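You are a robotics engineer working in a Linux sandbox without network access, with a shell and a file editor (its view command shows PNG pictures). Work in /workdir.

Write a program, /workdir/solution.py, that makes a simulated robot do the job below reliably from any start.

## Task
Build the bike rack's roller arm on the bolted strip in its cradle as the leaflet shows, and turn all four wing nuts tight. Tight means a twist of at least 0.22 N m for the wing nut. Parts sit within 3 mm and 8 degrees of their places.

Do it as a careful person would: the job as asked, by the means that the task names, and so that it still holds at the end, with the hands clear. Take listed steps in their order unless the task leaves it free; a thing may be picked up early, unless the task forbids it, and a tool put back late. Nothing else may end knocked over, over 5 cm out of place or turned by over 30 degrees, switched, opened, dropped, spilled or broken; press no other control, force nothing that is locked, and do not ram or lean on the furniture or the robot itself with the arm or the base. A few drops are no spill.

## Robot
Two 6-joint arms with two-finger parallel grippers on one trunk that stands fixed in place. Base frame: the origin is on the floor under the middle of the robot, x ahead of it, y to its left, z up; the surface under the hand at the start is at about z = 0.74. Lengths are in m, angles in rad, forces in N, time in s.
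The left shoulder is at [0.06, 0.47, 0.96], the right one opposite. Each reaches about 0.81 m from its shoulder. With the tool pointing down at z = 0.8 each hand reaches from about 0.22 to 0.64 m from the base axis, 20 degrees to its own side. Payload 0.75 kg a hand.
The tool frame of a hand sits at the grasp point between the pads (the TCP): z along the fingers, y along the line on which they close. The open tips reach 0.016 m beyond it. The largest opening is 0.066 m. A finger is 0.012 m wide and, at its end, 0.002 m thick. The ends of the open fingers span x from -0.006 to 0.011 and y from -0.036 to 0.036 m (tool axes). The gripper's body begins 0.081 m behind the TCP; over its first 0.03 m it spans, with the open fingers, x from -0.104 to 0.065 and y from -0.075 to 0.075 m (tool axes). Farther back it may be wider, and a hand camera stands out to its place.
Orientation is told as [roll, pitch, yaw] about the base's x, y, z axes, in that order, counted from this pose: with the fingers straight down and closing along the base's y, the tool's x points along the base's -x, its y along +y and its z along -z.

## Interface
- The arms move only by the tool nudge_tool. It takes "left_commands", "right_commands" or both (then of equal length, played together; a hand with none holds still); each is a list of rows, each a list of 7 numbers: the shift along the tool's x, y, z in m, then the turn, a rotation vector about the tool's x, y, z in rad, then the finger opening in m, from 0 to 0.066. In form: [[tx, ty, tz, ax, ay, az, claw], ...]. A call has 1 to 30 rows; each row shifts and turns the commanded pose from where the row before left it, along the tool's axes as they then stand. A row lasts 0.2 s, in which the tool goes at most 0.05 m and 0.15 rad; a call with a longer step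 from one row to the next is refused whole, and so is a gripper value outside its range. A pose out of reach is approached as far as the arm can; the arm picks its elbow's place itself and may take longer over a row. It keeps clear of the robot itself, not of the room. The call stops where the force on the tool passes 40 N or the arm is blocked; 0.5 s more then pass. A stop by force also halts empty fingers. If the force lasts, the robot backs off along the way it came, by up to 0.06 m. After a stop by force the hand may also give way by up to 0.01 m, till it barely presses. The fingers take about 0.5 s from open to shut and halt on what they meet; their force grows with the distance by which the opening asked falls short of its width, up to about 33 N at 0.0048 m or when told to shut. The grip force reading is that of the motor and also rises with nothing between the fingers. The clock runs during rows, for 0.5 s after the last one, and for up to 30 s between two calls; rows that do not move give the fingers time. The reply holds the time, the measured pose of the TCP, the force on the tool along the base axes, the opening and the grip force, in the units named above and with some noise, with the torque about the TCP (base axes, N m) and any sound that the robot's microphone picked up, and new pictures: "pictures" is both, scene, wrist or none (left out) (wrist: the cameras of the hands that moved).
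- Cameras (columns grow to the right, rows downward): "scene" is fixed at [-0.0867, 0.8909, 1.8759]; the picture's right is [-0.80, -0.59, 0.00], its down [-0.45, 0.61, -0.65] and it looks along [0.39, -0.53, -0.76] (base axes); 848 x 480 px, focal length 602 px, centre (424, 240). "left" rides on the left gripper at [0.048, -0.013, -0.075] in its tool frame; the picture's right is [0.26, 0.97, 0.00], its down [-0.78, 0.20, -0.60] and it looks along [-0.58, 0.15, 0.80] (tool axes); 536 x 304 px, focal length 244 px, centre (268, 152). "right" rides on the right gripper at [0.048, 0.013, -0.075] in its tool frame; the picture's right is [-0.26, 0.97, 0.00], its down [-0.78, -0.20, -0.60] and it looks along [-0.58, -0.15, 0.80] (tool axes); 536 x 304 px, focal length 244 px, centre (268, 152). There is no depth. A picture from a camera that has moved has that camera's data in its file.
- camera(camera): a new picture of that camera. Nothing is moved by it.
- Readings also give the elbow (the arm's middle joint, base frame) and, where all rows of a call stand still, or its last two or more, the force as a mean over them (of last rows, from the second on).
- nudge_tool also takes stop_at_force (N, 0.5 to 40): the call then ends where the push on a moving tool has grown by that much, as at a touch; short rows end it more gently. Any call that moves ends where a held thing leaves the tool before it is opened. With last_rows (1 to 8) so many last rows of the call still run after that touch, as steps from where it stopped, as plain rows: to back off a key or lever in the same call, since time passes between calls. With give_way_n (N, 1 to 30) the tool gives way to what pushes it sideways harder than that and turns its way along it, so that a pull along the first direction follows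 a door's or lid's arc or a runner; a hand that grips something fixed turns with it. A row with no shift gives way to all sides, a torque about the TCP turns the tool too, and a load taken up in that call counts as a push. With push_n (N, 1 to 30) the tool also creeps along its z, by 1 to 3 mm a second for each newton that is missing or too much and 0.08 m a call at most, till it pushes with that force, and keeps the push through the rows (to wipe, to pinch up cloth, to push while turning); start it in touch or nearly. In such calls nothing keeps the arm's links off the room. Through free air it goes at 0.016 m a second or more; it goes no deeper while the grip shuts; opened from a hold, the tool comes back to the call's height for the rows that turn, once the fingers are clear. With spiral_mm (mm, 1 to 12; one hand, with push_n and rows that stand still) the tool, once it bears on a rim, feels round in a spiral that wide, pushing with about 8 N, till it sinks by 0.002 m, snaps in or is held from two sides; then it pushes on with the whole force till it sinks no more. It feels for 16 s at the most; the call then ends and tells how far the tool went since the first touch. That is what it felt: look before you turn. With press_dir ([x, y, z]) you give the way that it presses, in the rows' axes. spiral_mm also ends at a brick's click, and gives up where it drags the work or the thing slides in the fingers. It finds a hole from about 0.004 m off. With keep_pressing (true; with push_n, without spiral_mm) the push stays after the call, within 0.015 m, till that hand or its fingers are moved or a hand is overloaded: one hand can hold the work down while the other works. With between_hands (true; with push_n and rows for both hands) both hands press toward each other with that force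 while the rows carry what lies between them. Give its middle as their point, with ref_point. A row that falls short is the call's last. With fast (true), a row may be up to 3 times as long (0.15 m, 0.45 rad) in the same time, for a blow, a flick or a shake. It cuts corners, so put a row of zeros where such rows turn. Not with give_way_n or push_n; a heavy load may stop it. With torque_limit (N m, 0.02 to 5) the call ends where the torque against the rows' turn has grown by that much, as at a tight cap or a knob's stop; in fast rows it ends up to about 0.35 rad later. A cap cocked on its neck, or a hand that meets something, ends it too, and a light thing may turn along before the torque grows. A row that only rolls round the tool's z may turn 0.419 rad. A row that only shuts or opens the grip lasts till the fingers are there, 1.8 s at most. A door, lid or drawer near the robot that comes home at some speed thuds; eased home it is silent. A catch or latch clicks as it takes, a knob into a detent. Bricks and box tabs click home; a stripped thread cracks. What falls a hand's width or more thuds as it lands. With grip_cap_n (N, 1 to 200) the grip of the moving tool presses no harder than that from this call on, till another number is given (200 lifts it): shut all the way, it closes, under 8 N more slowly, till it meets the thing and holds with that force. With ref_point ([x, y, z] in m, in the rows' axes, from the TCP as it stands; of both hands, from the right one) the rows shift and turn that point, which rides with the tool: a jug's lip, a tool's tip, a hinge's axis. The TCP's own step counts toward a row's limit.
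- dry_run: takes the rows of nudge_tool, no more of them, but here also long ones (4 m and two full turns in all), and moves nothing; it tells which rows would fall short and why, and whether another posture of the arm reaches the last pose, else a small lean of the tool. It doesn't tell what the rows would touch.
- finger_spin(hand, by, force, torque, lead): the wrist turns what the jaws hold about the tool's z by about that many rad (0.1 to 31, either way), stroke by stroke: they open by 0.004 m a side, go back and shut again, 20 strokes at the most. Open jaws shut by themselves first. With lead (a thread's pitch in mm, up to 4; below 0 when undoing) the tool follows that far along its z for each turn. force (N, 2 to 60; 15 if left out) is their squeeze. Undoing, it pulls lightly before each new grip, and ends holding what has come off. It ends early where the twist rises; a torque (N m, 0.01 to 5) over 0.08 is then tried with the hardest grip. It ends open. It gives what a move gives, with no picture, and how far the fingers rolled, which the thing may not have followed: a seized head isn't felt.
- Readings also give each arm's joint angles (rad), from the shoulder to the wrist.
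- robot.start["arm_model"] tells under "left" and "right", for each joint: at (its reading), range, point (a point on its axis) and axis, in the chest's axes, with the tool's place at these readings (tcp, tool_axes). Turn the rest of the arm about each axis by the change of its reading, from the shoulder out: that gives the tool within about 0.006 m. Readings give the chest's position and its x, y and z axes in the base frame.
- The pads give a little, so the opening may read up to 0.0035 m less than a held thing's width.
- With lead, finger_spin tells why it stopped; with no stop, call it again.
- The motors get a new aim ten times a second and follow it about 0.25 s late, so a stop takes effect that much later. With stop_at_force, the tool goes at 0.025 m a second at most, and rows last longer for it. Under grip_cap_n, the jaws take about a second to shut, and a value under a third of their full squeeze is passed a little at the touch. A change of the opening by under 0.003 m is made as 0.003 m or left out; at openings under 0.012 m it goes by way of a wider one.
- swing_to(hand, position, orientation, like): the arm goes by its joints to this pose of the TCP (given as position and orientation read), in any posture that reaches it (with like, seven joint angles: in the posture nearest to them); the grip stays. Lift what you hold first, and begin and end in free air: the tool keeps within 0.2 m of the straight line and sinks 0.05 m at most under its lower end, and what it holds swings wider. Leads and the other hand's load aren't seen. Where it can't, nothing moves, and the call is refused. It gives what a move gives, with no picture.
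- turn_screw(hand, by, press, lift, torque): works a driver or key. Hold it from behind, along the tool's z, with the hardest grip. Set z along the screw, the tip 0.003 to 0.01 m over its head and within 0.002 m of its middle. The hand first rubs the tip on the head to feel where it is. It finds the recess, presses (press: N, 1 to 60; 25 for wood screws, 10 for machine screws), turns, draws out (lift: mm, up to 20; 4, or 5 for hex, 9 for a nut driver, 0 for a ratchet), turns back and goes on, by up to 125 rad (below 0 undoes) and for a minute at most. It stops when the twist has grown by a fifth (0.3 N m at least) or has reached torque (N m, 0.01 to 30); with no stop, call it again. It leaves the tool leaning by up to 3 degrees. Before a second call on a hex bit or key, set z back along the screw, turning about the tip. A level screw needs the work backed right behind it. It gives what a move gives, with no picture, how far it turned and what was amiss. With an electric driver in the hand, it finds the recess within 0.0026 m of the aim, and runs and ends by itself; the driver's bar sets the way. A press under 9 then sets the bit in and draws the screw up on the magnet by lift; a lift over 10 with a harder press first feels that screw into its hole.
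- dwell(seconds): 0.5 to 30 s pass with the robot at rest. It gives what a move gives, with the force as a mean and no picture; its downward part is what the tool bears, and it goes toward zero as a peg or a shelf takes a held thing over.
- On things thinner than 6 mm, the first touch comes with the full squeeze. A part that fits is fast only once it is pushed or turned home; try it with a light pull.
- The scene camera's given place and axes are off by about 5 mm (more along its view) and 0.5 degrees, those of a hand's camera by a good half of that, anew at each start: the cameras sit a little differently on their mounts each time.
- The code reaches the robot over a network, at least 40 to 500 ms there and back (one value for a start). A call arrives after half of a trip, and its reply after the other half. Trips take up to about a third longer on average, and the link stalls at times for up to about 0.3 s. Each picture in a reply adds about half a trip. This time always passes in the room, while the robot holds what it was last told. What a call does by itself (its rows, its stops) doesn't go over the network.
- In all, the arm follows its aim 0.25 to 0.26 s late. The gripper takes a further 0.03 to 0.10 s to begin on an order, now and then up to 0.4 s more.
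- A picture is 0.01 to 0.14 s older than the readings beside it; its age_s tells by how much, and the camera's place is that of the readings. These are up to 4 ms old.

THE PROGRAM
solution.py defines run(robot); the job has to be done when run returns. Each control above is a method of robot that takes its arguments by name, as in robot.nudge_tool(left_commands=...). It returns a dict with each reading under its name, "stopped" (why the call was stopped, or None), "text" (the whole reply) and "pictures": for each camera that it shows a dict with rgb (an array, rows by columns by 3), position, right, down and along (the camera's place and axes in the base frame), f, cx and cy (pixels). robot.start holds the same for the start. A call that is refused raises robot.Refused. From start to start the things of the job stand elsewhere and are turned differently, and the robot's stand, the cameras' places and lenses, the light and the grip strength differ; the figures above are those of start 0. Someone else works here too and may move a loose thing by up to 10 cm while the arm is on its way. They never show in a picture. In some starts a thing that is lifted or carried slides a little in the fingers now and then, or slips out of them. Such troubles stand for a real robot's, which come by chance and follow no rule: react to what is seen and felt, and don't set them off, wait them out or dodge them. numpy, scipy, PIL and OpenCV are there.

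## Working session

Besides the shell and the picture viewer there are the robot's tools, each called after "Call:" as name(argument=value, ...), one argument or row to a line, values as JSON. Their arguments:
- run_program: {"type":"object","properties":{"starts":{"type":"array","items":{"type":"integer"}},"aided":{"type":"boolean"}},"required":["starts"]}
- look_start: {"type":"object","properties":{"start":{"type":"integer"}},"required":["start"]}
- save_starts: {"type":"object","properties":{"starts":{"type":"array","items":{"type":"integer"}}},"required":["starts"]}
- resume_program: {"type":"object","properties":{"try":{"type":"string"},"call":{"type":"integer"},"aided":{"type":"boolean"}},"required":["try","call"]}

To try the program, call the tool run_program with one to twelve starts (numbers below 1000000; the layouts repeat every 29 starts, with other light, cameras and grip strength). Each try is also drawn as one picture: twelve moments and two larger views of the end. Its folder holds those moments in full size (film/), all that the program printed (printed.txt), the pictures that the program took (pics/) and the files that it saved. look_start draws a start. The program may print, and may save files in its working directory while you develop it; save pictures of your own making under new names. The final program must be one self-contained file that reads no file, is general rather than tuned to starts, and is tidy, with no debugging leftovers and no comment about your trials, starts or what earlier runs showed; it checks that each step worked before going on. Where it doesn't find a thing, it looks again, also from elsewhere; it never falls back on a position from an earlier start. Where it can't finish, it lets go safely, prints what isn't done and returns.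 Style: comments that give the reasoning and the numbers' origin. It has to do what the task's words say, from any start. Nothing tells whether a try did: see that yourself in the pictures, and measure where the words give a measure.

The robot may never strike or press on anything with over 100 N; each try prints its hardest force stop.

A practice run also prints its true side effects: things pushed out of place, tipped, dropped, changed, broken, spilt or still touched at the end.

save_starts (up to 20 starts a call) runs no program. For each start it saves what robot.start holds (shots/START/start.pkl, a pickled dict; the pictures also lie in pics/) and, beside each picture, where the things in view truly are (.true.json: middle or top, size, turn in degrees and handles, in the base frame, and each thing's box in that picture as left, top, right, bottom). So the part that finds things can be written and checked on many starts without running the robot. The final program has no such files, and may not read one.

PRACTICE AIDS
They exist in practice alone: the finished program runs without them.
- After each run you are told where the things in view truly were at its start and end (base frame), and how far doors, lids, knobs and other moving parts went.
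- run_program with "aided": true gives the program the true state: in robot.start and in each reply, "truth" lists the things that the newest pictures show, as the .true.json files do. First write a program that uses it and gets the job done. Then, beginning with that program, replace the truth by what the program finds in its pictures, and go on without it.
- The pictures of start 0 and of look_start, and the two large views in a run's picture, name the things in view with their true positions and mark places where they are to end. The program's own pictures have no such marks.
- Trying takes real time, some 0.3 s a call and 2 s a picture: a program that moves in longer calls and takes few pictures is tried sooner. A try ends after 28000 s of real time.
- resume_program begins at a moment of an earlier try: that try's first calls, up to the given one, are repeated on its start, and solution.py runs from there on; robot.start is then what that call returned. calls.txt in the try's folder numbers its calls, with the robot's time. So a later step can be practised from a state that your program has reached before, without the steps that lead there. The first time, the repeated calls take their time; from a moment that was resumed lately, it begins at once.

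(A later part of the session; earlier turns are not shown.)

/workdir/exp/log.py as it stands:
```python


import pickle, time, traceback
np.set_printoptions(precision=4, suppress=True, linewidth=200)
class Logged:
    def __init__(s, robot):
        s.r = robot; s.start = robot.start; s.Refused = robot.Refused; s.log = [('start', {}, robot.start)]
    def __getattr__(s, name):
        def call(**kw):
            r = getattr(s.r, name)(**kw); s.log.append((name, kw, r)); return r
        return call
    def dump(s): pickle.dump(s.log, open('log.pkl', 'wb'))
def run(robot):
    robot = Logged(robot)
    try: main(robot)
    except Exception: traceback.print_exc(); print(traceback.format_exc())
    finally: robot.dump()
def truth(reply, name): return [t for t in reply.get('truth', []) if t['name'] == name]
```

```bash
cd /workdir && ls && wc -l src/*.py exp/*.py && cat b.sh
```

```text
__pycache__
b.sh
dev.py
exp
mont.py
off.py
pics
runs
shots
solution.py
src
start0
t10.py
t11.py
t12.py
t13.py
t14.py
t15.py
t16.py
t17.py
t8.py
t9.py
  121 src/01_base.py
  113 src/02_solid.py
  223 src/03_arm.py
  122 src/04_view.py
  278 src/05_bench.py
  110 src/06_fit.py
   70 src/07_parts.py
  117 src/08_world.py
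  206 src/09_plan.py
   40 exp/base.py
   86 exp/common.py
   26 exp/e1.py
   11 exp/e10.py
    7 exp/e11.py
   11 exp/e12.py
   22 exp/e2.py
   25 exp/e3.py
   11 exp/e4.py
   18 exp/e5.py
   12 exp/e6.py
   18 exp/e7.py
    6 exp/e8.py
   16 exp/e9.py
   18 exp/log.py
 1687 total
#!/bin/bash
cat src/*.py exp/log.py exp/common.py exp/$1.py > solution.py && python3 -m py_compile solution.py && echo built $1
```

```bash
cd /workdir && cat src/01_base.py src/02_solid.py src/03_arm.py
```

```text
"""Builds the bike rack's roller arm on the bolted strip and tightens its four wing nuts."""
import functools

import cv2
import numpy as np
from scipy.optimize import least_squares, minimize
from scipy.spatial import ConvexHull
from scipy.spatial.transform import Rotation

UP = np.array([0.0, 0.0, 1.0])
TOOL_DOWN = np.diag([-1.0, 1.0, -1.0])      # the tool's axes at zero roll, pitch and yaw
OPEN = 0.066


class Trouble(Exception):
    """A step did not work; the text says what was seen or felt."""


# ---------------------------------------------------------------- geometry

def norm(v):
    return np.linalg.norm(v, axis=-1)


def unit(v):
    v = np.asarray(v, float)
    return v / (norm(v)[..., None] + 1e-12)


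def dot(a, b):
    return (np.asarray(a) * b).sum(-1)


def angle_between(a, b):
    return np.arccos(np.clip(dot(unit(a), unit(b)), -1, 1))


def wrap(angle, period=2 * np.pi):
    return (angle + period / 2) % period - period / 2


def heading(angle):
    """The level unit vector(s) at this angle from the base's x."""
    angle = np.asarray(angle, float)
    return np.stack([np.cos(angle), np.sin(angle), 0 * angle], -1)


def turn(vector):
    """Rotation matrices from rotation vectors."""
    vector = np.array(vector, float)
    return Rotation.from_rotvec(vector.reshape(-1, 3)).as_matrix().reshape(vector.shape + (3,))


def turn_vector(matrix):
    return Rotation.from_matrix(matrix.reshape(-1, 3, 3)).as_rotvec().reshape(matrix.shape[:-1])


def about(axis, angle):
    """Rotation matrices about the x (0), y (1) or z (2) axis."""
    angle = np.asarray(angle, float)
    i, j = (axis + 1) % 3, (axis + 2) % 3
    m = np.zeros(angle.shape + (3, 3))
    m[..., axis, axis] = 1
    m[..., i, i] = m[..., j, j] = np.cos(angle)
    m[..., j, i] = np.sin(angle)
    m[..., i, j] = -np.sin(angle)
    return m


def axes(z, y):
    """Right-handed axes with this z, and y as near to the given one as can be."""
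    z = unit(z)
    x = unit(np.cross(y, z))
    return np.stack(np.broadcast_arrays(x, np.cross(z, x), z), -1)


def apply(matrix, vector):
    return (matrix @ np.asarray(vector, float)[..., None])[..., 0]


class Pose:
    """A place p and axes R (columns); both may carry leading array dimensions."""

    def __init__(self, p=(0.0, 0.0, 0.0), R=np.eye(3)):
        self.p, self.R = np.array(p, float), np.array(R, float)

    def __matmul__(self, other):
        return Pose(self.p + apply(self.R, other.p), self.R @ other.R)

    def __getitem__(self, index):
        shape = np.broadcast_shapes(self.p.shape[:-1], self.R.shape[:-2])
        return Pose(np.broadcast_to(self.p, shape + (3,))[index], np.broadcast_to(self.R, shape + (3, 3))[index])

    def inv(self):
        back = np.swapaxes(self.R, -1, -2)
        return Pose(-apply(back, self.p), back)

    def out(self, points):
        """Points given in this pose's axes, told in the parent's."""
        points = np.asarray(points, float)
        return points @ np.swapaxes(self.R, -1, -2) + (self.p[..., None, :] if self.R.ndim > 2 else self.p)

    def into(self, points):
        return (np.asarray(points, float) - self.p) @ self.R

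    def shifted(self, shift):
        return Pose(self.p + shift, self.R)

    def turned(self, vector, pivot=None):
        """Turned by a rotation vector of the parent's axes about a point (its own place if none)."""
        pivot = self.p if pivot is None else np.asarray(pivot, float)
        matrix = turn(vector)
        return Pose(pivot + apply(matrix, self.p - pivot), matrix @ self.R)

    def toward(self, other, share):
        share = np.asarray(share, float)[..., None]
        return Pose(self.p + share * (other.p - self.p), turn(share * turn_vector(other.R @ self.R.T)) @ self.R)

    @property
    def z(self):
        return self.R[..., 2]


# ---------------------------------------------------------------- shapes

class Solid:
    """A convex body: its faces' planes (outward normal and offset) and its edges."""

    def __init__(self, corners):
        self.corners = np.array(corners, float)
        hull = ConvexHull(self.corners)
        self.planes, face = np.unique(np.round(hull.equations, 6) + 0.0, axis=0, return_inverse=True)
        face = face.ravel()
        own, skipped = np.nonzero(face[:, None] < face[hull.neighbors])
        self.edges = self.corners[np.c_[hull.simplices[own, (skipped + 1) % 3], hull.simplices[own, (skipped + 2) % 3]]]
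        self.edge_normals = self.planes[np.c_[face[own], face[hull.neighbors[own, skipped]]], :3]

    def gap(self, points):
        """The distance of points from the body (a little too small off its edges; below 0 inside)."""
        return (points @ self.planes[:, :3].T + self.planes[:, 3]).max(-1)

    def hides(self, eye, points):
        """Whether the body lies between the eye and each point."""
        start = self.planes[:, :3] @ eye + self.planes[:, 3]
        closing = (eye - points) @ self.planes[:, :3].T
        share = start / np.where(closing == 0, 1e-12, closing)
        return np.where(closing >= 0, share, 0).max(1) < np.where(closing < 0, share, 1).min(1).clip(None, 1)

    def along_edges(self, spacing):
        """Points along all edges, with each one's edge."""
        counts = np.maximum(np.round(norm(self.edges[:, 1] - self.edges[:, 0]) / spacing), 1).astype(int)
        edge = np.repeat(np.arange(len(counts)), counts)
        share = np.concatenate([(np.arange(n) + 0.5) / n for n in counts])[:, None]
        return self.edges[edge, 0] * (1 - share) + self.edges[edge, 1] * share, edge

    def skin(self, spacing):
        """Points all over the surface."""
        low, high = self.corners.min(0), self.corners.max(0)
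        grid = np.stack(np.meshgrid(*[np.linspace(a, b, int((b - a) / spacing) + 2) for a, b in zip(low, high)]), -1).reshape(-1, 3)
        depth = grid @ self.planes[:, :3].T + self.planes[:, 3]
        on_faces = grid - depth.max(1, keepdims=True) * self.planes[depth.argmax(1), :3]
        on_faces = on_faces[(np.abs(depth.max(1)) < spacing / 2) & (self.gap(on_faces) < 1e-5)]
        points = np.vstack([self.corners, self.along_edges(spacing)[0], on_faces])
        return points[np.unique(np.round(points / (0.7 * spacing)), axis=0, return_index=True)[1]]




def box(x, y, z):
    """A box from its three ranges."""
    return Solid([[a, b, c] for a in x for b in y for c in z])


def prism(radius, foot, top, sides=24, at=(0.0, 0.0)):
    """An upright prism. With many sides it stands for a cylinder; otherwise `radius` is that of its flats."""
    ring = heading((np.arange(sides) + 0.5) * 2 * np.pi / sides) * radius / np.cos(np.pi / sides) ** (1 if sides < 12 else 0.5)
    return Solid(np.vstack([ring + [*at, foot], ring + [*at, top]]))


class Shape:
    """Convex solids, and the mouths of holes (middle, radius, +1 facing up or -1 down), with points on all their edges."""

    def __init__(self, solids, holes=(), spacing=0.002, within=np.inf):
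        self.solids, rows = list(solids), []
        for solid, step in zip(solids, np.broadcast_to(spacing, len(solids))):
            points, edge = solid.along_edges(step)
            rows.append(np.dstack([points, unit(solid.edges[edge, 1] - solid.edges[edge, 0]),
                                   solid.edge_normals[edge, 0], solid.edge_normals[edge, 1]]))
        ring = heading(np.arange(16) * np.pi / 8)
        for middle, radius, facing in holes:
            rows.append(np.dstack([middle + radius * ring, np.cross(UP, ring)] + 2 * [0 * ring + facing * UP]))
        rows = np.vstack(rows)
        self.points, self.along, self.normal_a, self.normal_b = np.moveaxis(rows[norm(rows[..., 0]) < within], -1, 0)
        cosine = dot(self.normal_a, self.normal_b)
        self.hole = cosine > 0.9999
        self.sharp = self.hole | (cosine < 0.5)
        self.corners = np.vstack([solid.corners for solid in self.solids])
        self.radius = norm(self.corners).max()

    def contour(self, eye):
        """The edge points that show from an eye: outlines, and sharp edges between two faces in view."""
        sight = unit(eye - self.points)
        a, b = dot(sight, self.normal_a), dot(sight, self.normal_b)
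        shown = np.flatnonzero(((a > 0) != (b > 0)) | (self.sharp & (np.minimum(a, b) > 0.15)))
        if len(self.solids) > 1:
            lifted = self.points[shown] + 0.0002 * (self.normal_a + self.normal_b)[shown]
            shown = shown[~np.any([solid.hides(eye, lifted) for solid in self.solids], 0)]
        return shown


class Body:
    """A shape at a pose."""

    def __init__(self, shape, pose):
        self.shape, self.pose = shape, pose

    def hides(self, eye, points):
        eye, points = self.pose.into(eye), self.pose.into(points)
        ray = unit(points - eye)
        if len(points) == 0 or norm(np.cross(ray, eye)).min() > self.shape.radius:
            return np.zeros(len(points), bool)
        return np.any([solid.hides(eye, points) for solid in self.shape.solids], 0)

    def gap(self, points, cap):
        """Distances of points from the body, up to a cap."""
        gap = np.full(len(points), cap)
        corners = self.pose.out(self.shape.corners)
        near = np.flatnonzero(points[:, 2] < corners[:, 2].max() + cap)
        near = near[((points[near] > corners.min(0) - cap) & (points[near] < corners.max(0) + cap)).all(1)]
        local = self.pose.into(points[near])
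        for solid in self.shape.solids if len(near) else ():
            gap[near] = np.minimum(gap[near], solid.gap(local))
        return gap


# ---------------------------------------------------------------- the arms

LINK_TO_TOOL = np.array([[0.0, 0, 1], [0, 1, 0], [-1, 0, 0]])
# Joints: azimuth, shoulder, elbow, forearm roll, wrist pitch, spin. Plans keep inside these limits:
# the arm model's ranges less a margin, the elbow short of straight, the wrist off its singular pose.
JOINT_LOW = np.array([-2.0, -1.1, 0.52, -2.2, 0.25, -2.85])
JOINT_HIGH = np.array([2.0, 1.17, 2.85, 2.2, 2.1, 2.85])
# A joint stands still until its motor's torque passes its friction. FRICTION (N m) is a little less
# than that torque as the readings show it; the shoulder's grows with the wrist's reach (N m per m,
# sinking and rising). GIVE (rad per N m) is the lag of a joint behind its aim.
FRICTION = np.array([0.2, 0.0, 0.7, 0.06, 0.15, 0.025])
SHOULDER_FRICTION = (2.0, 4.3)
GIVE = np.array([0.004, 0.007, 0.004, 0.02, 0.012, 0.035])
# What the motors' readings don't show, with its expected size: joint offsets (6), sag of shoulder,
# elbow, forearm roll and wrist per metre of lever (4), the shoulder's place (3), and the camera's
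# turn (3) and shift (3) on its mount.
ERROR_SIZE = np.array([0.03, 0.03, 0.03, 0.07, 0.07, 0.08, 0.02, 0.02, 0.08, 0.08,
                       0.002, 0.001, 0.005, 0.005, 0.005, 0.005, 0.0022, 0.0018, 0.003])


def joint_room(q):
    return np.minimum(q - JOINT_LOW, JOINT_HIGH - q).min(-1)


class Arm:
    """One arm: its kinematics, its latest readings, and moves to true (calibrated) tool poses."""

    def __init__(self, robot, side):
        self.robot, self.side = robot, side
        self.sign = 1 if side == "left" else -1
        model = robot.start["arm_model"][side]
        point = np.array(model["point"])
        self.shoulder = point[1] + robot.start["chest position"]
        upper = point[3] - point[1]
        self.upper, self.fore = norm(upper), norm(point[5] - point[3])
        self.hand = norm(model["tcp"] - point[5])
        self.bend = np.arctan2(np.copysign(norm(upper[:2]), upper[0]), upper[2]) - model["at"][1]
        self.error = np.zeros(len(ERROR_SIZE))
        self.opening = OPEN
        self.held = None                # the part in the fingers, with its pose in the tool's axes
        self.read(robot.start)
        self.mount = self.reading.inv() @ camera_pose(robot.start["pictures"][side])

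    def chain(self, q):
        """The tool's pose, and each joint's axis and a point on it."""
        azimuth, lift, elbow, roll, pitch, spin = np.moveaxis(q, -1, 0)
        base = about(2, azimuth)
        fore = base @ about(1, lift + elbow - np.pi / 2)
        rolled = fore @ about(0, roll)
        hand = rolled @ about(1, pitch)
        mid = self.shoulder + self.upper * (base @ about(1, lift + self.bend))[..., 2]
        wrist = mid + self.fore * fore[..., 0]
        tool = Pose(wrist + self.hand * hand[..., 0], hand @ about(0, spin) @ LINK_TO_TOOL)
        top = 0 * mid + self.shoulder
        return (tool, np.stack([base[..., 2], base[..., 1], base[..., 1], fore[..., 0], rolled[..., 1], hand[..., 0]], -2),
                np.stack([top, top, mid, wrist, wrist, wrist], -2))

    def forward(self, q):
        return self.chain(q)[0]

    def inverse(self, pose):
        """Joint angles with the elbow up; a pose out of reach gives a straight elbow."""
        w = pose.p - self.hand * pose.z - self.shoulder
        far, azimuth = norm(w), np.arctan2(w[..., 1], w[..., 0])
        fold = np.arccos(np.clip((far ** 2 - self.upper ** 2 - self.fore ** 2) / (2 * self.upper * self.fore), -1, 1))
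        lift = (np.arctan2(norm(w[..., :2]), w[..., 2]) - self.bend
                - np.arctan2(self.fore * np.sin(fold), self.upper + self.fore * np.cos(fold)))
        elbow = fold + self.bend
        fore = about(2, azimuth) @ about(1, lift + elbow - np.pi / 2)
        m = np.swapaxes(fore, -1, -2) @ pose.R @ LINK_TO_TOOL.T
        return np.stack([azimuth, lift, elbow, np.arctan2(m[..., 1, 0], -m[..., 2, 0]),
                         np.arccos(np.clip(m[..., 0, 0], -1, 1)), np.arctan2(m[..., 0, 1], m[..., 0, 2])], -1)

    def joint_error(self, q, error):
        tool, axis, point = self.chain(q)
        # The weight of the hand acts about 0.12 m behind the TCP.
        lever = dot(np.cross((tool.p - 0.12 * tool.z)[..., None, :] - point, -UP), axis)
        sag = lever[..., 1:5] * error[..., 6:10]
        return error[..., :6] + np.pad(sag, [(0, 0)] * (sag.ndim - 1) + [(1, 1)])

    def true_pose(self, q, error=None):
        """Where the tool really is when the motors read q."""
        error = self.error if error is None else error
        return self.forward(q + self.joint_error(q, error)).shifted(error[..., 10:13])

    def true_mount(self, error=None):
        error = self.error if error is None else error
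        return Pose(self.mount.p + error[..., 16:19], self.mount.R @ turn(error[..., 13:16]))

    def motors_for(self, pose):
        q = self.inverse(pose.shifted(-self.error[10:13]))
        return q - self.joint_error(q, self.error)

    def room(self, pose):
        """How far (rad) the nearest joint is inside its limits at this pose; below 0: out of reach."""
        return joint_room(self.inverse(pose) - self.error[:6])

    def read(self, reply):
        get = lambda name: np.array(reply[f"{self.side}_{name}"], float)
        self.reply = reply
        self.reading = Pose(get("position"), Rotation.from_euler("xyz", get("orientation")).as_matrix() @ TOOL_DOWN)
        self.q = self.inverse(self.reading)
        self.force, self.torque = get("force"), get("wrist_torque")
        self.width, self.squeeze = float(get("width")), float(get("grasp_force"))
        return reply

    @property
    def pose(self):
        return self.true_pose(self.q)

    def motor_torques(self):
        """The torque left in each motor beyond the weight: the force reading belongs to the three
        joints that carry the wrist, the torque reading to the wrist's own."""
        _, axis, point = self.chain(self.q)
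        return np.r_[np.cross(axis[:3], point[3] - point[:3]) @ self.force, axis[3:] @ self.torque]

    def aims(self, path):
        """Aims for a path of motor angles: each joint is led by what its friction takes up."""
        held, lead, last, out = self.motor_torques(), np.zeros(6), self.q, []
        for q in path:
            way, friction = np.sign(q - last), FRICTION.copy()
            reach = norm(self.chain(q)[2][3, :2] - self.shoulder[:2])
            friction[1] = reach * SHOULDER_FRICTION[int(way[1] < 0)]
            moves = np.abs(q - last) > 0.001
            lead = np.where(moves, way * GIVE * np.maximum(friction + way * held, 0), lead)
            last = np.where(moves, q, last)
            out.append(q + lead)
        return self.forward(np.array(out))

    def rows_to(self, aims):
        rows, last = [], self.reading
        for k in range(len(aims.p)):
            step = last.inv() @ aims[k]
            count = int(max(norm(step.p) / 0.048, norm(turn_vector(step.R)) / 0.145)) + 1
            for i in range(count):
                small = Pose().toward(step, i / count).inv() @ Pose().toward(step, (i + 1) / count)
                rows.append([*small.p, *turn_vector(small.R), self.opening])
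            last = aims[k]
        return rows

    def still(self, count):
        return [[0.0] * 6 + [self.opening]] * count

    def send(self, rows, **options):
        """Plays rows, 30 to a call, and tells why they stopped (None if they ran to their end)."""
        for k in range(0, len(rows), 30):
            part = [[float(v) for v in row] for row in rows[k:k + 30]]
            self.read(self.robot.nudge_tool(**{self.side + "_commands": part}, **options))
            if self.reply["stopped"]:
                break
        return self.reply["stopped"]

    def line_path(self, goal, step):
        here = self.pose
        count = int(max(norm(goal.p - here.p) / step, norm(turn_vector(goal.R @ here.R.T)) / 0.11)) + 1
        return self.motors_for(here.toward(goal, np.arange(1, count + 1) / count))

    def line(self, goal, step=0.025, rest=0, **options):
        """A straight move of the tool, `step` metres to a row."""
        return self.send(self.rows_to(self.aims(self.line_path(goal, step))) + self.still(rest), **options)

    def joint_path(self, start, end):
        dense = self.forward(start + np.linspace(0, 1, 11)[:, None] * (end - start))
        span = max(norm(np.diff(dense.p, axis=0)).max() / 0.04,
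                   norm(turn_vector(dense.R[1:] @ np.swapaxes(dense.R[:-1], 1, 2))).max() / 0.13)
        count = int(10 * span) + 1
        return start + np.arange(1, count + 1)[:, None] / count * (end - start)

    def follow(self, path):
        return self.send(self.rows_to(self.aims(path)))

    def swing(self, goal):
        """A move straight in the joints, which never runs into a joint's limit on the way."""
        return self.follow(self.joint_path(self.q, self.motors_for(goal)))

    def settle(self, goal, tolerance=0.0007, tries=7):
        """Creeps up on a pose until the readings agree with it; tells what error is left."""
        for _ in range(tries):
            here = self.pose
            off = max(norm(goal.p - here.p), 0.1 * norm(turn_vector(goal.R @ here.R.T)))
            if off < tolerance:
                break
            self.line(goal, rest=2)
        return off

    def creep(self, goal, way, tolerance=0.0007):
        """Comes up to a pose along `way` in short steps, each of which also corrects the error across it.
        Joints that keep their direction follow within 0.6 mm, whereas one that reverses lags by millimetres."""
        for _ in range(16):
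            off = goal.p - self.pose.p
            ahead = off @ way
            across = norm(off - ahead * way)
            if ahead < 0.0008 and across < tolerance:
                break
            if ahead < -0.0015:
                left = 0.005
            else:
                left = max(0.5 * ahead - 0.001, min(1.5 * across, ahead - 0.001) if across > tolerance else 0, 0)
            self.line(goal.shifted(-left * way), step=0.008)
        return across

    def press(self, way, distance, most=0.006, step=0.002):
        """Moves on blindly until it has gone the distance or lags `most` behind; the soft arm presses with
        about 0.6 N for each millimetre of lag. Tells how far it went."""
        start, asked = self.pose.p, 0.0
        while True:
            gone = (self.pose.p - start) @ way
            if gone > distance - 0.0005 or asked - gone > most:
                return gone
            more = min(step, distance - gone + 0.0005)
            asked += more
            if self.line(self.pose.shifted(more * way), step=0.006):
                return (self.pose.p - start) @ way

    def grip(self, opening, **options):
        self.opening = float(np.clip(opening, 0, OPEN))
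        return self.send(self.still(1), **options)


def camera_pose(picture):
    return Pose(picture["position"], axes(picture["along"], picture["down"]))
```

```bash
cd /workdir && cat src/04_view.py src/05_bench.py
```

```text
# ---------------------------------------------------------------- pictures

def finger_hulls(width):
    """Two convex bodies for each finger (blade and knuckle) in the tool's axes, as the hand camera shows them."""
    blade = [[0.008, 0.0, 0.016], [-0.0016, 0.0, 0.016], [0.008, 0.0028, 0.016], [-0.0016, 0.0028, 0.016],
             [0.019, 0.006, -0.04], [0.019, 0.028, -0.04], [0.019, 0.009, -0.07], [0.019, 0.028, -0.07],
             [-0.033, 0.009, -0.07], [-0.033, 0.03, -0.07]]
    ring = np.arange(12) * np.pi / 6
    knuckle = [[0.0145 + 0.0122 * np.cos(a), y, -0.05 + 0.0122 * np.sin(a)] for a in ring for y in (0.007, 0.033)]
    knuckle += [[0.018, 0.007, -0.08], [0.018, 0.033, -0.08]]
    return [(np.array(body) + [0, width / 2, 0]) * [1, side, 1] for side in (1, -1) for body in (blade, knuckle)]


def fingertip_lines(width):
    """Points on the three straight edges that outline each fingertip in the hand camera (tool axes, measured
    in pictures), with the outward normals and the edges' directions."""
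    near, far = np.array([0.008, width / 2, 0.0157]), np.array([-0.0016, width / 2, 0.0157])
    lines = [(near, far - near, (0.2, 0.8), [0, -0.5, 1]),
             (far, [-0.36, 0.1, -1], (0.002, 0.02), [-1, -1, 0]),
             (near + [0, 0.0028, 0], [0.2, 0.446, -1], (0.002, 0.015), [1, 1, 0])]
    rows = np.array([[start + share * np.array(way), normal, unit(way)]
                     for start, way, span, normal in lines for share in np.linspace(*span, 8)])
    return np.moveaxis(np.vstack([rows, rows * [1, -1, 1]]), 1, 0)


def sample(image, uv, outside=0.0):
    """An image's values between its pixels."""
    uv = np.asarray(uv, np.float32)
    flat = uv.reshape(-1, 2)
    rows = -(-len(flat) // 1024)
    grid = np.full((max(rows, 1) * 1024, 2), -9, np.float32)
    grid[:len(flat)] = np.clip(flat, -9, 9999)
    got = cv2.remap(image, grid.reshape(-1, 1024, 2), None, cv2.INTER_LINEAR,
                    borderMode=cv2.BORDER_CONSTANT, borderValue=(outside,) * 4)
    return got.reshape((-1,) + image.shape[2:])[:len(flat)].reshape(uv.shape[:-1] + image.shape[2:])


def blur(image, sigma):
    return cv2.GaussianBlur(image.astype(np.float32), (0, 0), sigma)


def ramp(x, low, high):
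    return np.clip((x - low) / (high - low), 0, 1)


def grown(mask, pixels):
    size = 2 * pixels + 1
    return cv2.dilate(mask.astype(np.uint8), cv2.getStructuringElement(cv2.MORPH_ELLIPSE, (size, size))) > 0


class View:
    """A hand camera's picture with the arm's readings beside it."""

    def __init__(self, arm, picture):
        self.arm, self.width = arm, arm.width
        self.q = arm.inverse(camera_pose(picture) @ arm.mount.inv())
        self.rgb = np.asarray(picture["rgb"])[..., :3]
        self.f = picture["f"]
        self.centre = np.array([picture["cx"], picture["cy"]]) - 0.5
        self.play = np.zeros(6)         # this picture's own small turn and shift of the tool (joint play)
        self.update()
        self.free = self.fingerless()
        self.smooth = blur(self.rgb, 0.7)
        self.blue, self.green, self.light = self.tints()

    def update(self):
        self.tool = self.arm.true_pose(self.q).turned(self.play[:3]).shifted(self.play[3:])
        self.camera = self.tool @ self.arm.true_mount()

    def project(self, points, camera=None):
        local = (camera or self.camera).into(points)
        return self.centre + self.f * local[..., :2] / np.maximum(local[..., 2:], 1e-4)

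    def rays(self, uv):
        uv = np.asarray(uv, float)
        return np.concatenate([(uv - self.centre) / self.f, np.ones(uv.shape[:-1] + (1,))], -1) @ self.camera.R.T

    def at_height(self, uv, z):
        ray = self.rays(uv)
        return self.camera.p + ray * (z - self.camera.p[2]) / np.minimum(ray[..., 2:], -1e-3)

    def outline(self, points):
        """The mask of a convex body."""
        mask = np.zeros(self.rgb.shape[:2], np.uint8)
        points = np.asarray(points)
        points = points[self.camera.into(points)[:, 2] > 0.004]
        if len(points) > 2:
            hull = cv2.convexHull(np.round(np.clip(self.project(points), -9e3, 9e3) * 8).astype(np.int32))
            cv2.fillConvexPoly(mask, hull, 1, cv2.LINE_8, 3)
        return mask > 0

    def fingerless(self):
        """1 where no finger can be in the way; the margin covers the camera's play on its mount."""
        fingers = np.any([self.outline(self.tool.out(hull)) for hull in finger_hulls(self.width)], 0)
        dark = blur(self.rgb[..., 1], 1.0) < 0.45 * np.median(self.rgb[..., 1][~fingers])
        return (~grown(grown(fingers, 2) | (grown(fingers, 12) & dark), 2)).astype(np.float32)

    def tints(self):
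        """Log colour ratios against the table's wood, which takes out exposure and colour cast."""
        log = np.log(blur(self.rgb, 0.8) + 3)
        blue, green, light = log[..., 2] - log[..., 0], log[..., 1] - log[..., 0], log[..., 1]
        wood = (self.free > 0) & (blue > -1.3) & (blue < -0.45) & (green > -0.5) & (light > 3.5)
        if wood.sum() < 200:
            wood = self.free > 0
        wood &= blue < np.percentile(blue[wood], 25) + 0.15
        blue, green, light = (x - np.median(x[wood]) for x in (blue, green, light))
        # Along the table's own grain and shading, green rises by 0.42 of blue.
        return blue, green - 0.42 * blue, light

    def slate(self):
        return ramp(self.blue, 0.45, 0.75) * ramp(-self.light, -0.35, -0.15)

    def pale(self):
        return ramp(self.light, 0.22, 0.4) * ramp(self.blue, 0.14, 0.27) * ramp(-self.blue, -0.72, -0.6)


def look(arm):
    """A picture with the arm at rest."""
    arm.send(arm.still(1), pictures="wrist")
    return View(arm, arm.reply["pictures"][arm.side])


# ---------------------------------------------------------------- the bench and the calibration

# Sizes as measured in pictures. Heights count from a table at 0.74; its true height goes into the
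# calibration. Each fixture has its own axes, y along the strips.
TABLE, BOARD_TOP, STRIP_TOP, BOLT_TOP = 0.74, 0.749, 0.779, 0.879
STRIP = np.array([0.0381, 0.5334, 0.015])
BOLT_Y = np.array([0.2415, 0.0, -0.07, -0.2415])
CRADLE, SPARE, LEFT_BOARD, RIGHT_BOARD = range(4)          # SPARE: the top strip on its rest
PEGS = np.array([[x, y, 0.763] for x in (-0.105, -0.035, 0.035, 0.105) for y in (-0.033, 0.033)])


def block(fixture, kind, x, y, size_x, size_y, foot, top):
    return fixture, kind, np.array([x, y, (foot + top) / 2]), np.array([size_x, size_y, top - foot]) / 2


BLOCKS = ([block(CRADLE, "strip", 0, 0, *STRIP[:2], 0.764, STRIP_TOP),
           block(CRADLE, "plate", 0, 0, 0.075, 0.58, TABLE, 0.752),
           block(SPARE, "strip", 0, 0, *STRIP[:2], 0.761, 0.776),
           block(SPARE, "stop", 0, 0, 0.05, 0.3, TABLE, 0.746),
           block(LEFT_BOARD, "plate", 0, 0, 0.28, 0.125, TABLE, BOARD_TOP),
           block(RIGHT_BOARD, "plate", 0, 0, 0.28, 0.125, TABLE, BOARD_TOP)]
          + [block(CRADLE, "stop", 0, y, 0.05, 0.016, 0.752, 0.78) for y in (-0.276, 0.276)]
          + [block(CRADLE, "stop", x, y, 0.014, 0.05, 0.752, 0.78) for x in (-0.027, 0.027) for y in (-0.165, 0.165)]
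          + [block(SPARE, "stop", 0, y, 0.044, 0.02, 0.746, 0.761) for y in (-0.135, 0.135)]
          + [block(CRADLE, "bolt", 0, y, 0.008, 0.008, STRIP_TOP, BOLT_TOP) for y in BOLT_Y])
PLAY_SIZE = np.array([0.002, 0.002, 0.002, 0.0006, 0.0006, 0.0008])


def rim(half, spacing):
    """Points round a box's top, with the level normal that points outward."""
    points, normals = [], []
    for k in (0, 1):
        count = max(2, int(2 * half[1 - k] / spacing))
        for side in (-1, 1):
            normal = side * np.eye(3)[k]
            along = ((np.arange(count) + 0.5) / count * 2 - 1)[:, None] * np.eye(3)[1 - k]
            points.append((normal + along + UP) * half)
            normals.append(np.tile(normal, (count, 1)))
    return np.vstack(points), np.vstack(normals)


def find_edges(view, image, points, normals, alongs, reach, fingers=False):
    """Seeks, within `reach` pixels across each model edge, where the image falls fastest on the way out.
    Gives the pixels found, the picture's normals there, and the steps relative to the bright side (0: not seen)."""
    uv = view.project(points)
    tangent = unit(view.project(points + 1e-4 * alongs) - uv)
    across = tangent[:, ::-1] * [1, -1]
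    across *= np.sign(dot(view.project(points + 1e-4 * normals) - uv, across))[:, None]
    offsets = np.arange(-reach - 1, reach + 1.01, 0.5)
    line = uv[:, None] + across[:, None] * offsets[:, None]
    profile = sum(sample(image, line + k * tangent[:, None]) for k in (-1, 0, 1))
    fall = (profile[:, :-4] - profile[:, 4:]) / (np.abs(profile).max(1, keepdims=True) + 3)
    best = fall.argmax(1)
    inner = np.clip(best, 1, fall.shape[1] - 2)
    a, b, c = (fall[np.arange(len(fall)), inner + k] for k in (-1, 0, 1))
    offset = offsets[inner + 2] + 0.25 * np.clip((a - c) / (a - 2 * b + c - 1e-9), -1, 1)
    seen = (best == inner) & (fingers | (sample(view.free, line).min(1) > 0.99))
    return uv + across * offset[:, None], across, b * seen


def fit_mount(arm, views):
    """Sets the camera's place on its mount so that the fingertips appear where the pictures show them.
    Gives these six numbers and their information matrix."""
    for reach in (12, 6, 2):
        found = []
        for view in views:
            view.update()
            local, normal, along = fingertip_lines(view.width)
            uv, across, step = find_edges(view, -blur(view.rgb[..., 1], 0.7), view.tool.out(local),
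                                          normal @ view.tool.R.T, along @ view.tool.R.T, reach, fingers=True)
            found.append(np.c_[local, uv, across][step > 0.15])
        found = np.vstack(found)

        def misses(mount):
            error = np.r_[arm.error[:13], mount]
            pixels = dot(views[0].project(found[:, :3], arm.true_mount(error)) - found[:, 3:5], found[:, 5:])
            return np.r_[pixels / 0.25, mount / ERROR_SIZE[13:] * len(views) ** 0.5]

        fit = least_squares(misses, arm.error[13:], loss="soft_l1", x_scale=ERROR_SIZE[13:])
        arm.error[13:] = fit.x
    # All views show the same fingers, so together they count as one picture.
    return fit.x, fit.jac.T @ fit.jac / len(views)


def best_rectangle(evidence, step, size, yaws):
    """The place (in cells) and yaw at which a rectangle holds the most evidence, with the least just outside."""
    reach = int((norm(size) / 2 + 0.02) / step)
    cells = np.stack(np.meshgrid(*[np.arange(-reach, reach + 1) * step] * 2, indexing="ij"), -1)
    best = (-np.inf, None, None)
    for yaw in yaws:
        beyond = (np.abs(cells @ about(2, yaw)[:2, :2]) - np.array(size) / 2).max(-1)
        kernel = np.where(beyond < 0, 1.0, np.where(beyond < 0.016, -0.7, 0.0)).astype(np.float32)
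        score = cv2.filter2D(evidence, -1, kernel / (beyond < 0).sum(), borderType=cv2.BORDER_CONSTANT)
        if score.max() > best[0]:
            best = (score.max(), np.array(np.unravel_index(score.argmax(), score.shape)), yaw)
    return best


class Bench:
    """Where the fixtures stand, found together with the arms' errors from the fixtures' edges."""

    def __init__(self, arms):
        self.arms = arms
        self.places = np.zeros((4, 3))                  # x, y and yaw of each fixture
        self.bleed = np.zeros((len(arms), 2))           # pixels by which pale and slate edges seem to lie outward
        self.blocks = list(BLOCKS)
        self.mounts = {}                                # each arm's camera mount as the fingertips tell it

    def frame(self, fixture):
        x, y, yaw = self.places[fixture]
        return Pose((x, y, 0), about(2, yaw))

    def bolt(self, index, z=BOLT_TOP):
        return self.frame(CRADLE).out([0, BOLT_Y[index], z])

    def first_hit(self, eye, points):
        """The share of the way from the eye to each point at which a fixture is met (inf: none)."""
        hit = np.full(len(points), np.inf)
        for fixture, _, centre, half in self.blocks:
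            frame = self.frame(fixture)
            start = frame.into(eye) - centre
            way = frame.into(points) - centre - start + 1e-12
            a, b = (-half - start) / way, (half - start) / way
            enter, leave = np.minimum(a, b).max(1), np.maximum(a, b).min(1)
            hit = np.where((enter < leave) & (enter > 0), np.minimum(hit, enter), hit)
        return hit

    def edges(self, view, reach, fixtures):
        """Measures the strips' tops against their darker ground, and the slate plates' outlines against the table."""
        found = []
        eye = view.camera.p
        for fixture, kind, centre, half in self.blocks:
            if fixture not in fixtures or kind not in ("strip", "plate"):
                continue
            frame = self.frame(fixture)
            local, normal = rim(half, 0.005)
            local, normal = local + centre, normal @ frame.R.T
            if kind == "plate":             # where its side faces the camera, the outline is the plate's foot
                local[dot(eye - frame.out(local), normal) > 0, 2] = TABLE
            points = frame.out(local)
            clear = (self.first_hit(eye, points + 0.002 * normal) > (0.995 if kind == "strip" else 1.0)) \
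                & (self.first_hit(eye, points) > 0.995) & (norm(points - eye) < 0.6)
            if kind == "plate":
                ground = eye + (points + 0.002 * normal - eye) * ((TABLE - eye[2]) / (points[:, 2:] - eye[2]))
                clear &= self.first_hit(eye, ground) > 1
            if not clear.any():
                continue
            local, normal, points = local[clear], normal[clear], points[clear]
            image = blur(view.rgb[..., 2], 0.7) if kind == "strip" else -blur(view.rgb[..., 0], 0.7)
            uv, across, step = find_edges(view, image, points, normal, np.cross(normal, UP), reach)
            inside, outside = uv - 2.5 * across, uv + 2.5 * across
            if kind == "strip":
                good = sample(view.light, inside) > sample(view.light, outside) + 0.1
                good &= sample(view.blue, inside) > 0.15
            else:
                good = (sample(view.blue, inside) > 0.35) & (sample(view.blue, outside) < 0.35)
            good &= step > 0.08
            count = good.sum()
            found.append(np.c_[np.full(count, fixture), np.full(count, kind == "plate"), local[good], uv[good], across[good]])
        return np.vstack(found) if found else np.zeros((0, 9))

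    def misfit(self, view, edges):
        """Each edge's error in pixels, and its slopes against the view's play and the shared unknowns."""
        fixture, slate = edges[:, 0].astype(int), edges[:, 1].astype(int)
        arm, index, count = view.arm, self.arms.index(view.arm), len(ERROR_SIZE)
        lever = apply(about(2, self.places[fixture, 2]), edges[:, 2:5])
        points = lever + self.places[fixture] * [1, 1, 0]
        across, local = edges[:, 7:], view.camera.into(points)
        error = dot(view.project(points) - edges[:, 5:7], across) + self.bleed[index, slate]
        slope = (np.c_[across, -dot(across, local[:, :2]) / local[:, 2]] * view.f / local[:, 2:]) @ view.camera.R.T
        by_play = -np.c_[np.cross(points - view.tool.p, slope), slope]
        trial = arm.error + np.vstack([np.zeros(count), 1e-6 * np.eye(count)])
        cameras = arm.true_pose(view.q, trial) @ arm.true_mount(trial)
        twist = np.c_[turn_vector(cameras.R[1:] @ cameras.R[0].T), cameras.p[1:] - cameras.p[0]] / 1e-6
        shared = np.zeros((len(edges), len(self.arms) * (count + 2) + 12))
        rows, first = np.arange(len(edges)), index * (count + 2)
        shared[:, first:first + count] = -np.c_[np.cross(points - view.camera.p, slope), slope] @ twist.T
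        shared[rows, first + count + slate] = 1
        for k, column in enumerate([slope[:, 0], slope[:, 1], np.cross(lever, slope)[:, 2]]):
            shared[rows, 3 * fixture + k - 12] = column
        return error, by_play, shared

    def adjust(self, views, reaches, fixtures=range(4), arms=True, moved=range(4)):
        """Robust least squares over the edges, sought anew within each reach. It fits each view's play,
        the places of the fixtures in `moved` and, with `arms`, the arms' errors. Gives the share of edges that fit."""
        count = len(ERROR_SIZE)
        prior = np.r_[np.tile(np.r_[ERROR_SIZE, 0.5, 0.5], len(self.arms)), np.tile([0.05, 0.05, 0.2], 4)] ** -2.0
        free = np.r_[np.full(len(prior) - 12, arms), np.repeat([k in moved for k in range(4)], 3)]
        for reach in reaches:
            found = [self.edges(view, reach, fixtures) for view in views]
            for _ in range(3):
                now = np.r_[np.c_[[arm.error for arm in self.arms], self.bleed].ravel(), np.zeros(12)]
                matrix, pull, kept, errors = np.diag(prior), -prior * now, [], []
                for arm, (mount, information) in self.mounts.items():
                    part = self.arms.index(arm) * (count + 2) + np.arange(13, 19)
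                    matrix[np.ix_(part, part)] = information
                    pull[part] = information @ (mount - arm.error[13:])
                for view, edges in zip(views, found):
                    error, by_play, shared = self.misfit(view, edges)
                    # Neighbouring edge points err alike, so each counts as no better than 0.8 pixel.
                    scale = max(0.5, reach / 4)
                    weight = 1 / (1 + (error / scale) ** 2) / max(0.8, scale) ** 2
                    own = np.linalg.inv(by_play.T * weight @ by_play + np.diag(PLAY_SIZE ** -2))
                    own_pull = -by_play.T @ (weight * error) - view.play / PLAY_SIZE ** 2
                    link = shared.T * weight @ by_play
                    matrix += shared.T * weight @ shared - link @ own @ link.T
                    pull += -shared.T @ (weight * error) - link @ own @ own_pull
                    kept.append((own, own_pull, link))
                    errors.append(error)
                step = np.zeros(len(prior))
                step[free] = np.linalg.solve(matrix[np.ix_(free, free)], pull[free])
                self.places += step[-12:].reshape(4, 3)
                for k, (arm, change) in enumerate(zip(self.arms, step[:-12].reshape(-1, count + 2))):
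                    arm.error = arm.error + change[:count]
                    self.bleed[k] += change[count:]
                for view, (own, own_pull, link) in zip(views, kept):
                    view.play = view.play + own @ (own_pull - link.T @ step)
                    view.update()
        errors = np.concatenate(errors)
        return (np.abs(errors) < 0.8).sum() / max(len(errors), 1)

    @staticmethod
    def rough_wrist(arm, views):
        """A first guess at the wrist's three offsets: those at which all views put the slate plates in one place."""
        grid = np.stack(np.meshgrid(np.arange(0.24, 0.72, 0.008), arm.sign * np.arange(-0.2, 0.7, 0.008), 0.75), -1).reshape(-1, 3)
        for sigma in (8, 3):
            layers = [np.dstack([blur(v.slate() * v.free, sigma) / (blur(v.free, sigma) + 1e-3), v.free]) for v in views]

            def discord(offsets):
                arm.error[3:6] = offsets
                for view in views:
                    view.update()
                value, weight = np.array([sample(layer, v.project(grid)) for v, layer in zip(views, layers)]).T
                mean = (value * weight).sum(1, keepdims=True) / (weight.sum(1, keepdims=True) + 1e-6)
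                pairs = weight * (weight.sum(1, keepdims=True) > 1.5)
                return (pairs * (value - mean) ** 2).sum() / ((pairs * value ** 2).sum() + 1e-6)

            start = arm.error[3:6].copy()
            discord(minimize(discord, start, method="Nelder-Mead",
                             options=dict(initial_simplex=start + sigma / 160 * np.eye(4, 3), xatol=1e-3, fatol=1e-4)).x)

    def locate(self, views):
        """Finds the fixtures in a map of the table pieced together from the views."""
        step, corner = 0.004, np.array([0.15, -0.85])
        cells = np.stack(np.meshgrid(np.arange(180), np.arange(425), indexing="ij"), -1) * step + corner

        def mosaic(tint, z):
            points = np.dstack([cells, np.full(cells.shape[:2], z)])
            total = weights = 0
            for view in views:
                uv = view.project(points)
                weight = sample(view.free, uv) * (0.4 / norm(points - view.camera.p)) ** 4
                total, weights = total + weight * sample(tint(view), uv), weights + weight
            return (total / (weights + 0.02)).astype(np.float32)

        def take(evidence, size, yaws):
            score, cell, yaw = best_rectangle(evidence, step, size, yaws)
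            if score < 0.2:
                raise Trouble("a strip or a peg board is not to be seen")
            place = np.r_[cell * step + corner, yaw]
            return place, (np.abs((cells - place[:2]) @ about(2, yaw)[:2, :2]) - np.array(size) / 2).max(-1)

        pale, slate = mosaic(View.pale, 0.778), mosaic(View.slate, 0.75)
        pale[np.abs(cells[..., 1]) > 0.62] = 0          # both hands have to reach the strips
        strips = []
        for _ in range(2):
            place, beyond = take(pale, STRIP[:2], np.arange(-0.4, 0.41, 0.015))
            strips.append((slate[(beyond > 0) & (beyond < 0.02)].mean(), place, beyond))
            pale[beyond < 0.015] = 0
        strips.sort(key=lambda strip: -strip[0])        # the bolted strip has its cradle all round it
        for fixture, (_, place, beyond) in zip((CRADLE, SPARE), strips):
            self.places[fixture] = place
            slate[beyond < 0.025] = 0
        for fixture, side in ((LEFT_BOARD, 1), (RIGHT_BOARD, -1)):
            own_side = side * (cells[..., 1] - self.places[CRADLE, 1]) > 0.1
            self.places[fixture] = take(slate * own_side, (0.28, 0.125), np.arange(-0.6, 0.61, 0.03))[0]
```

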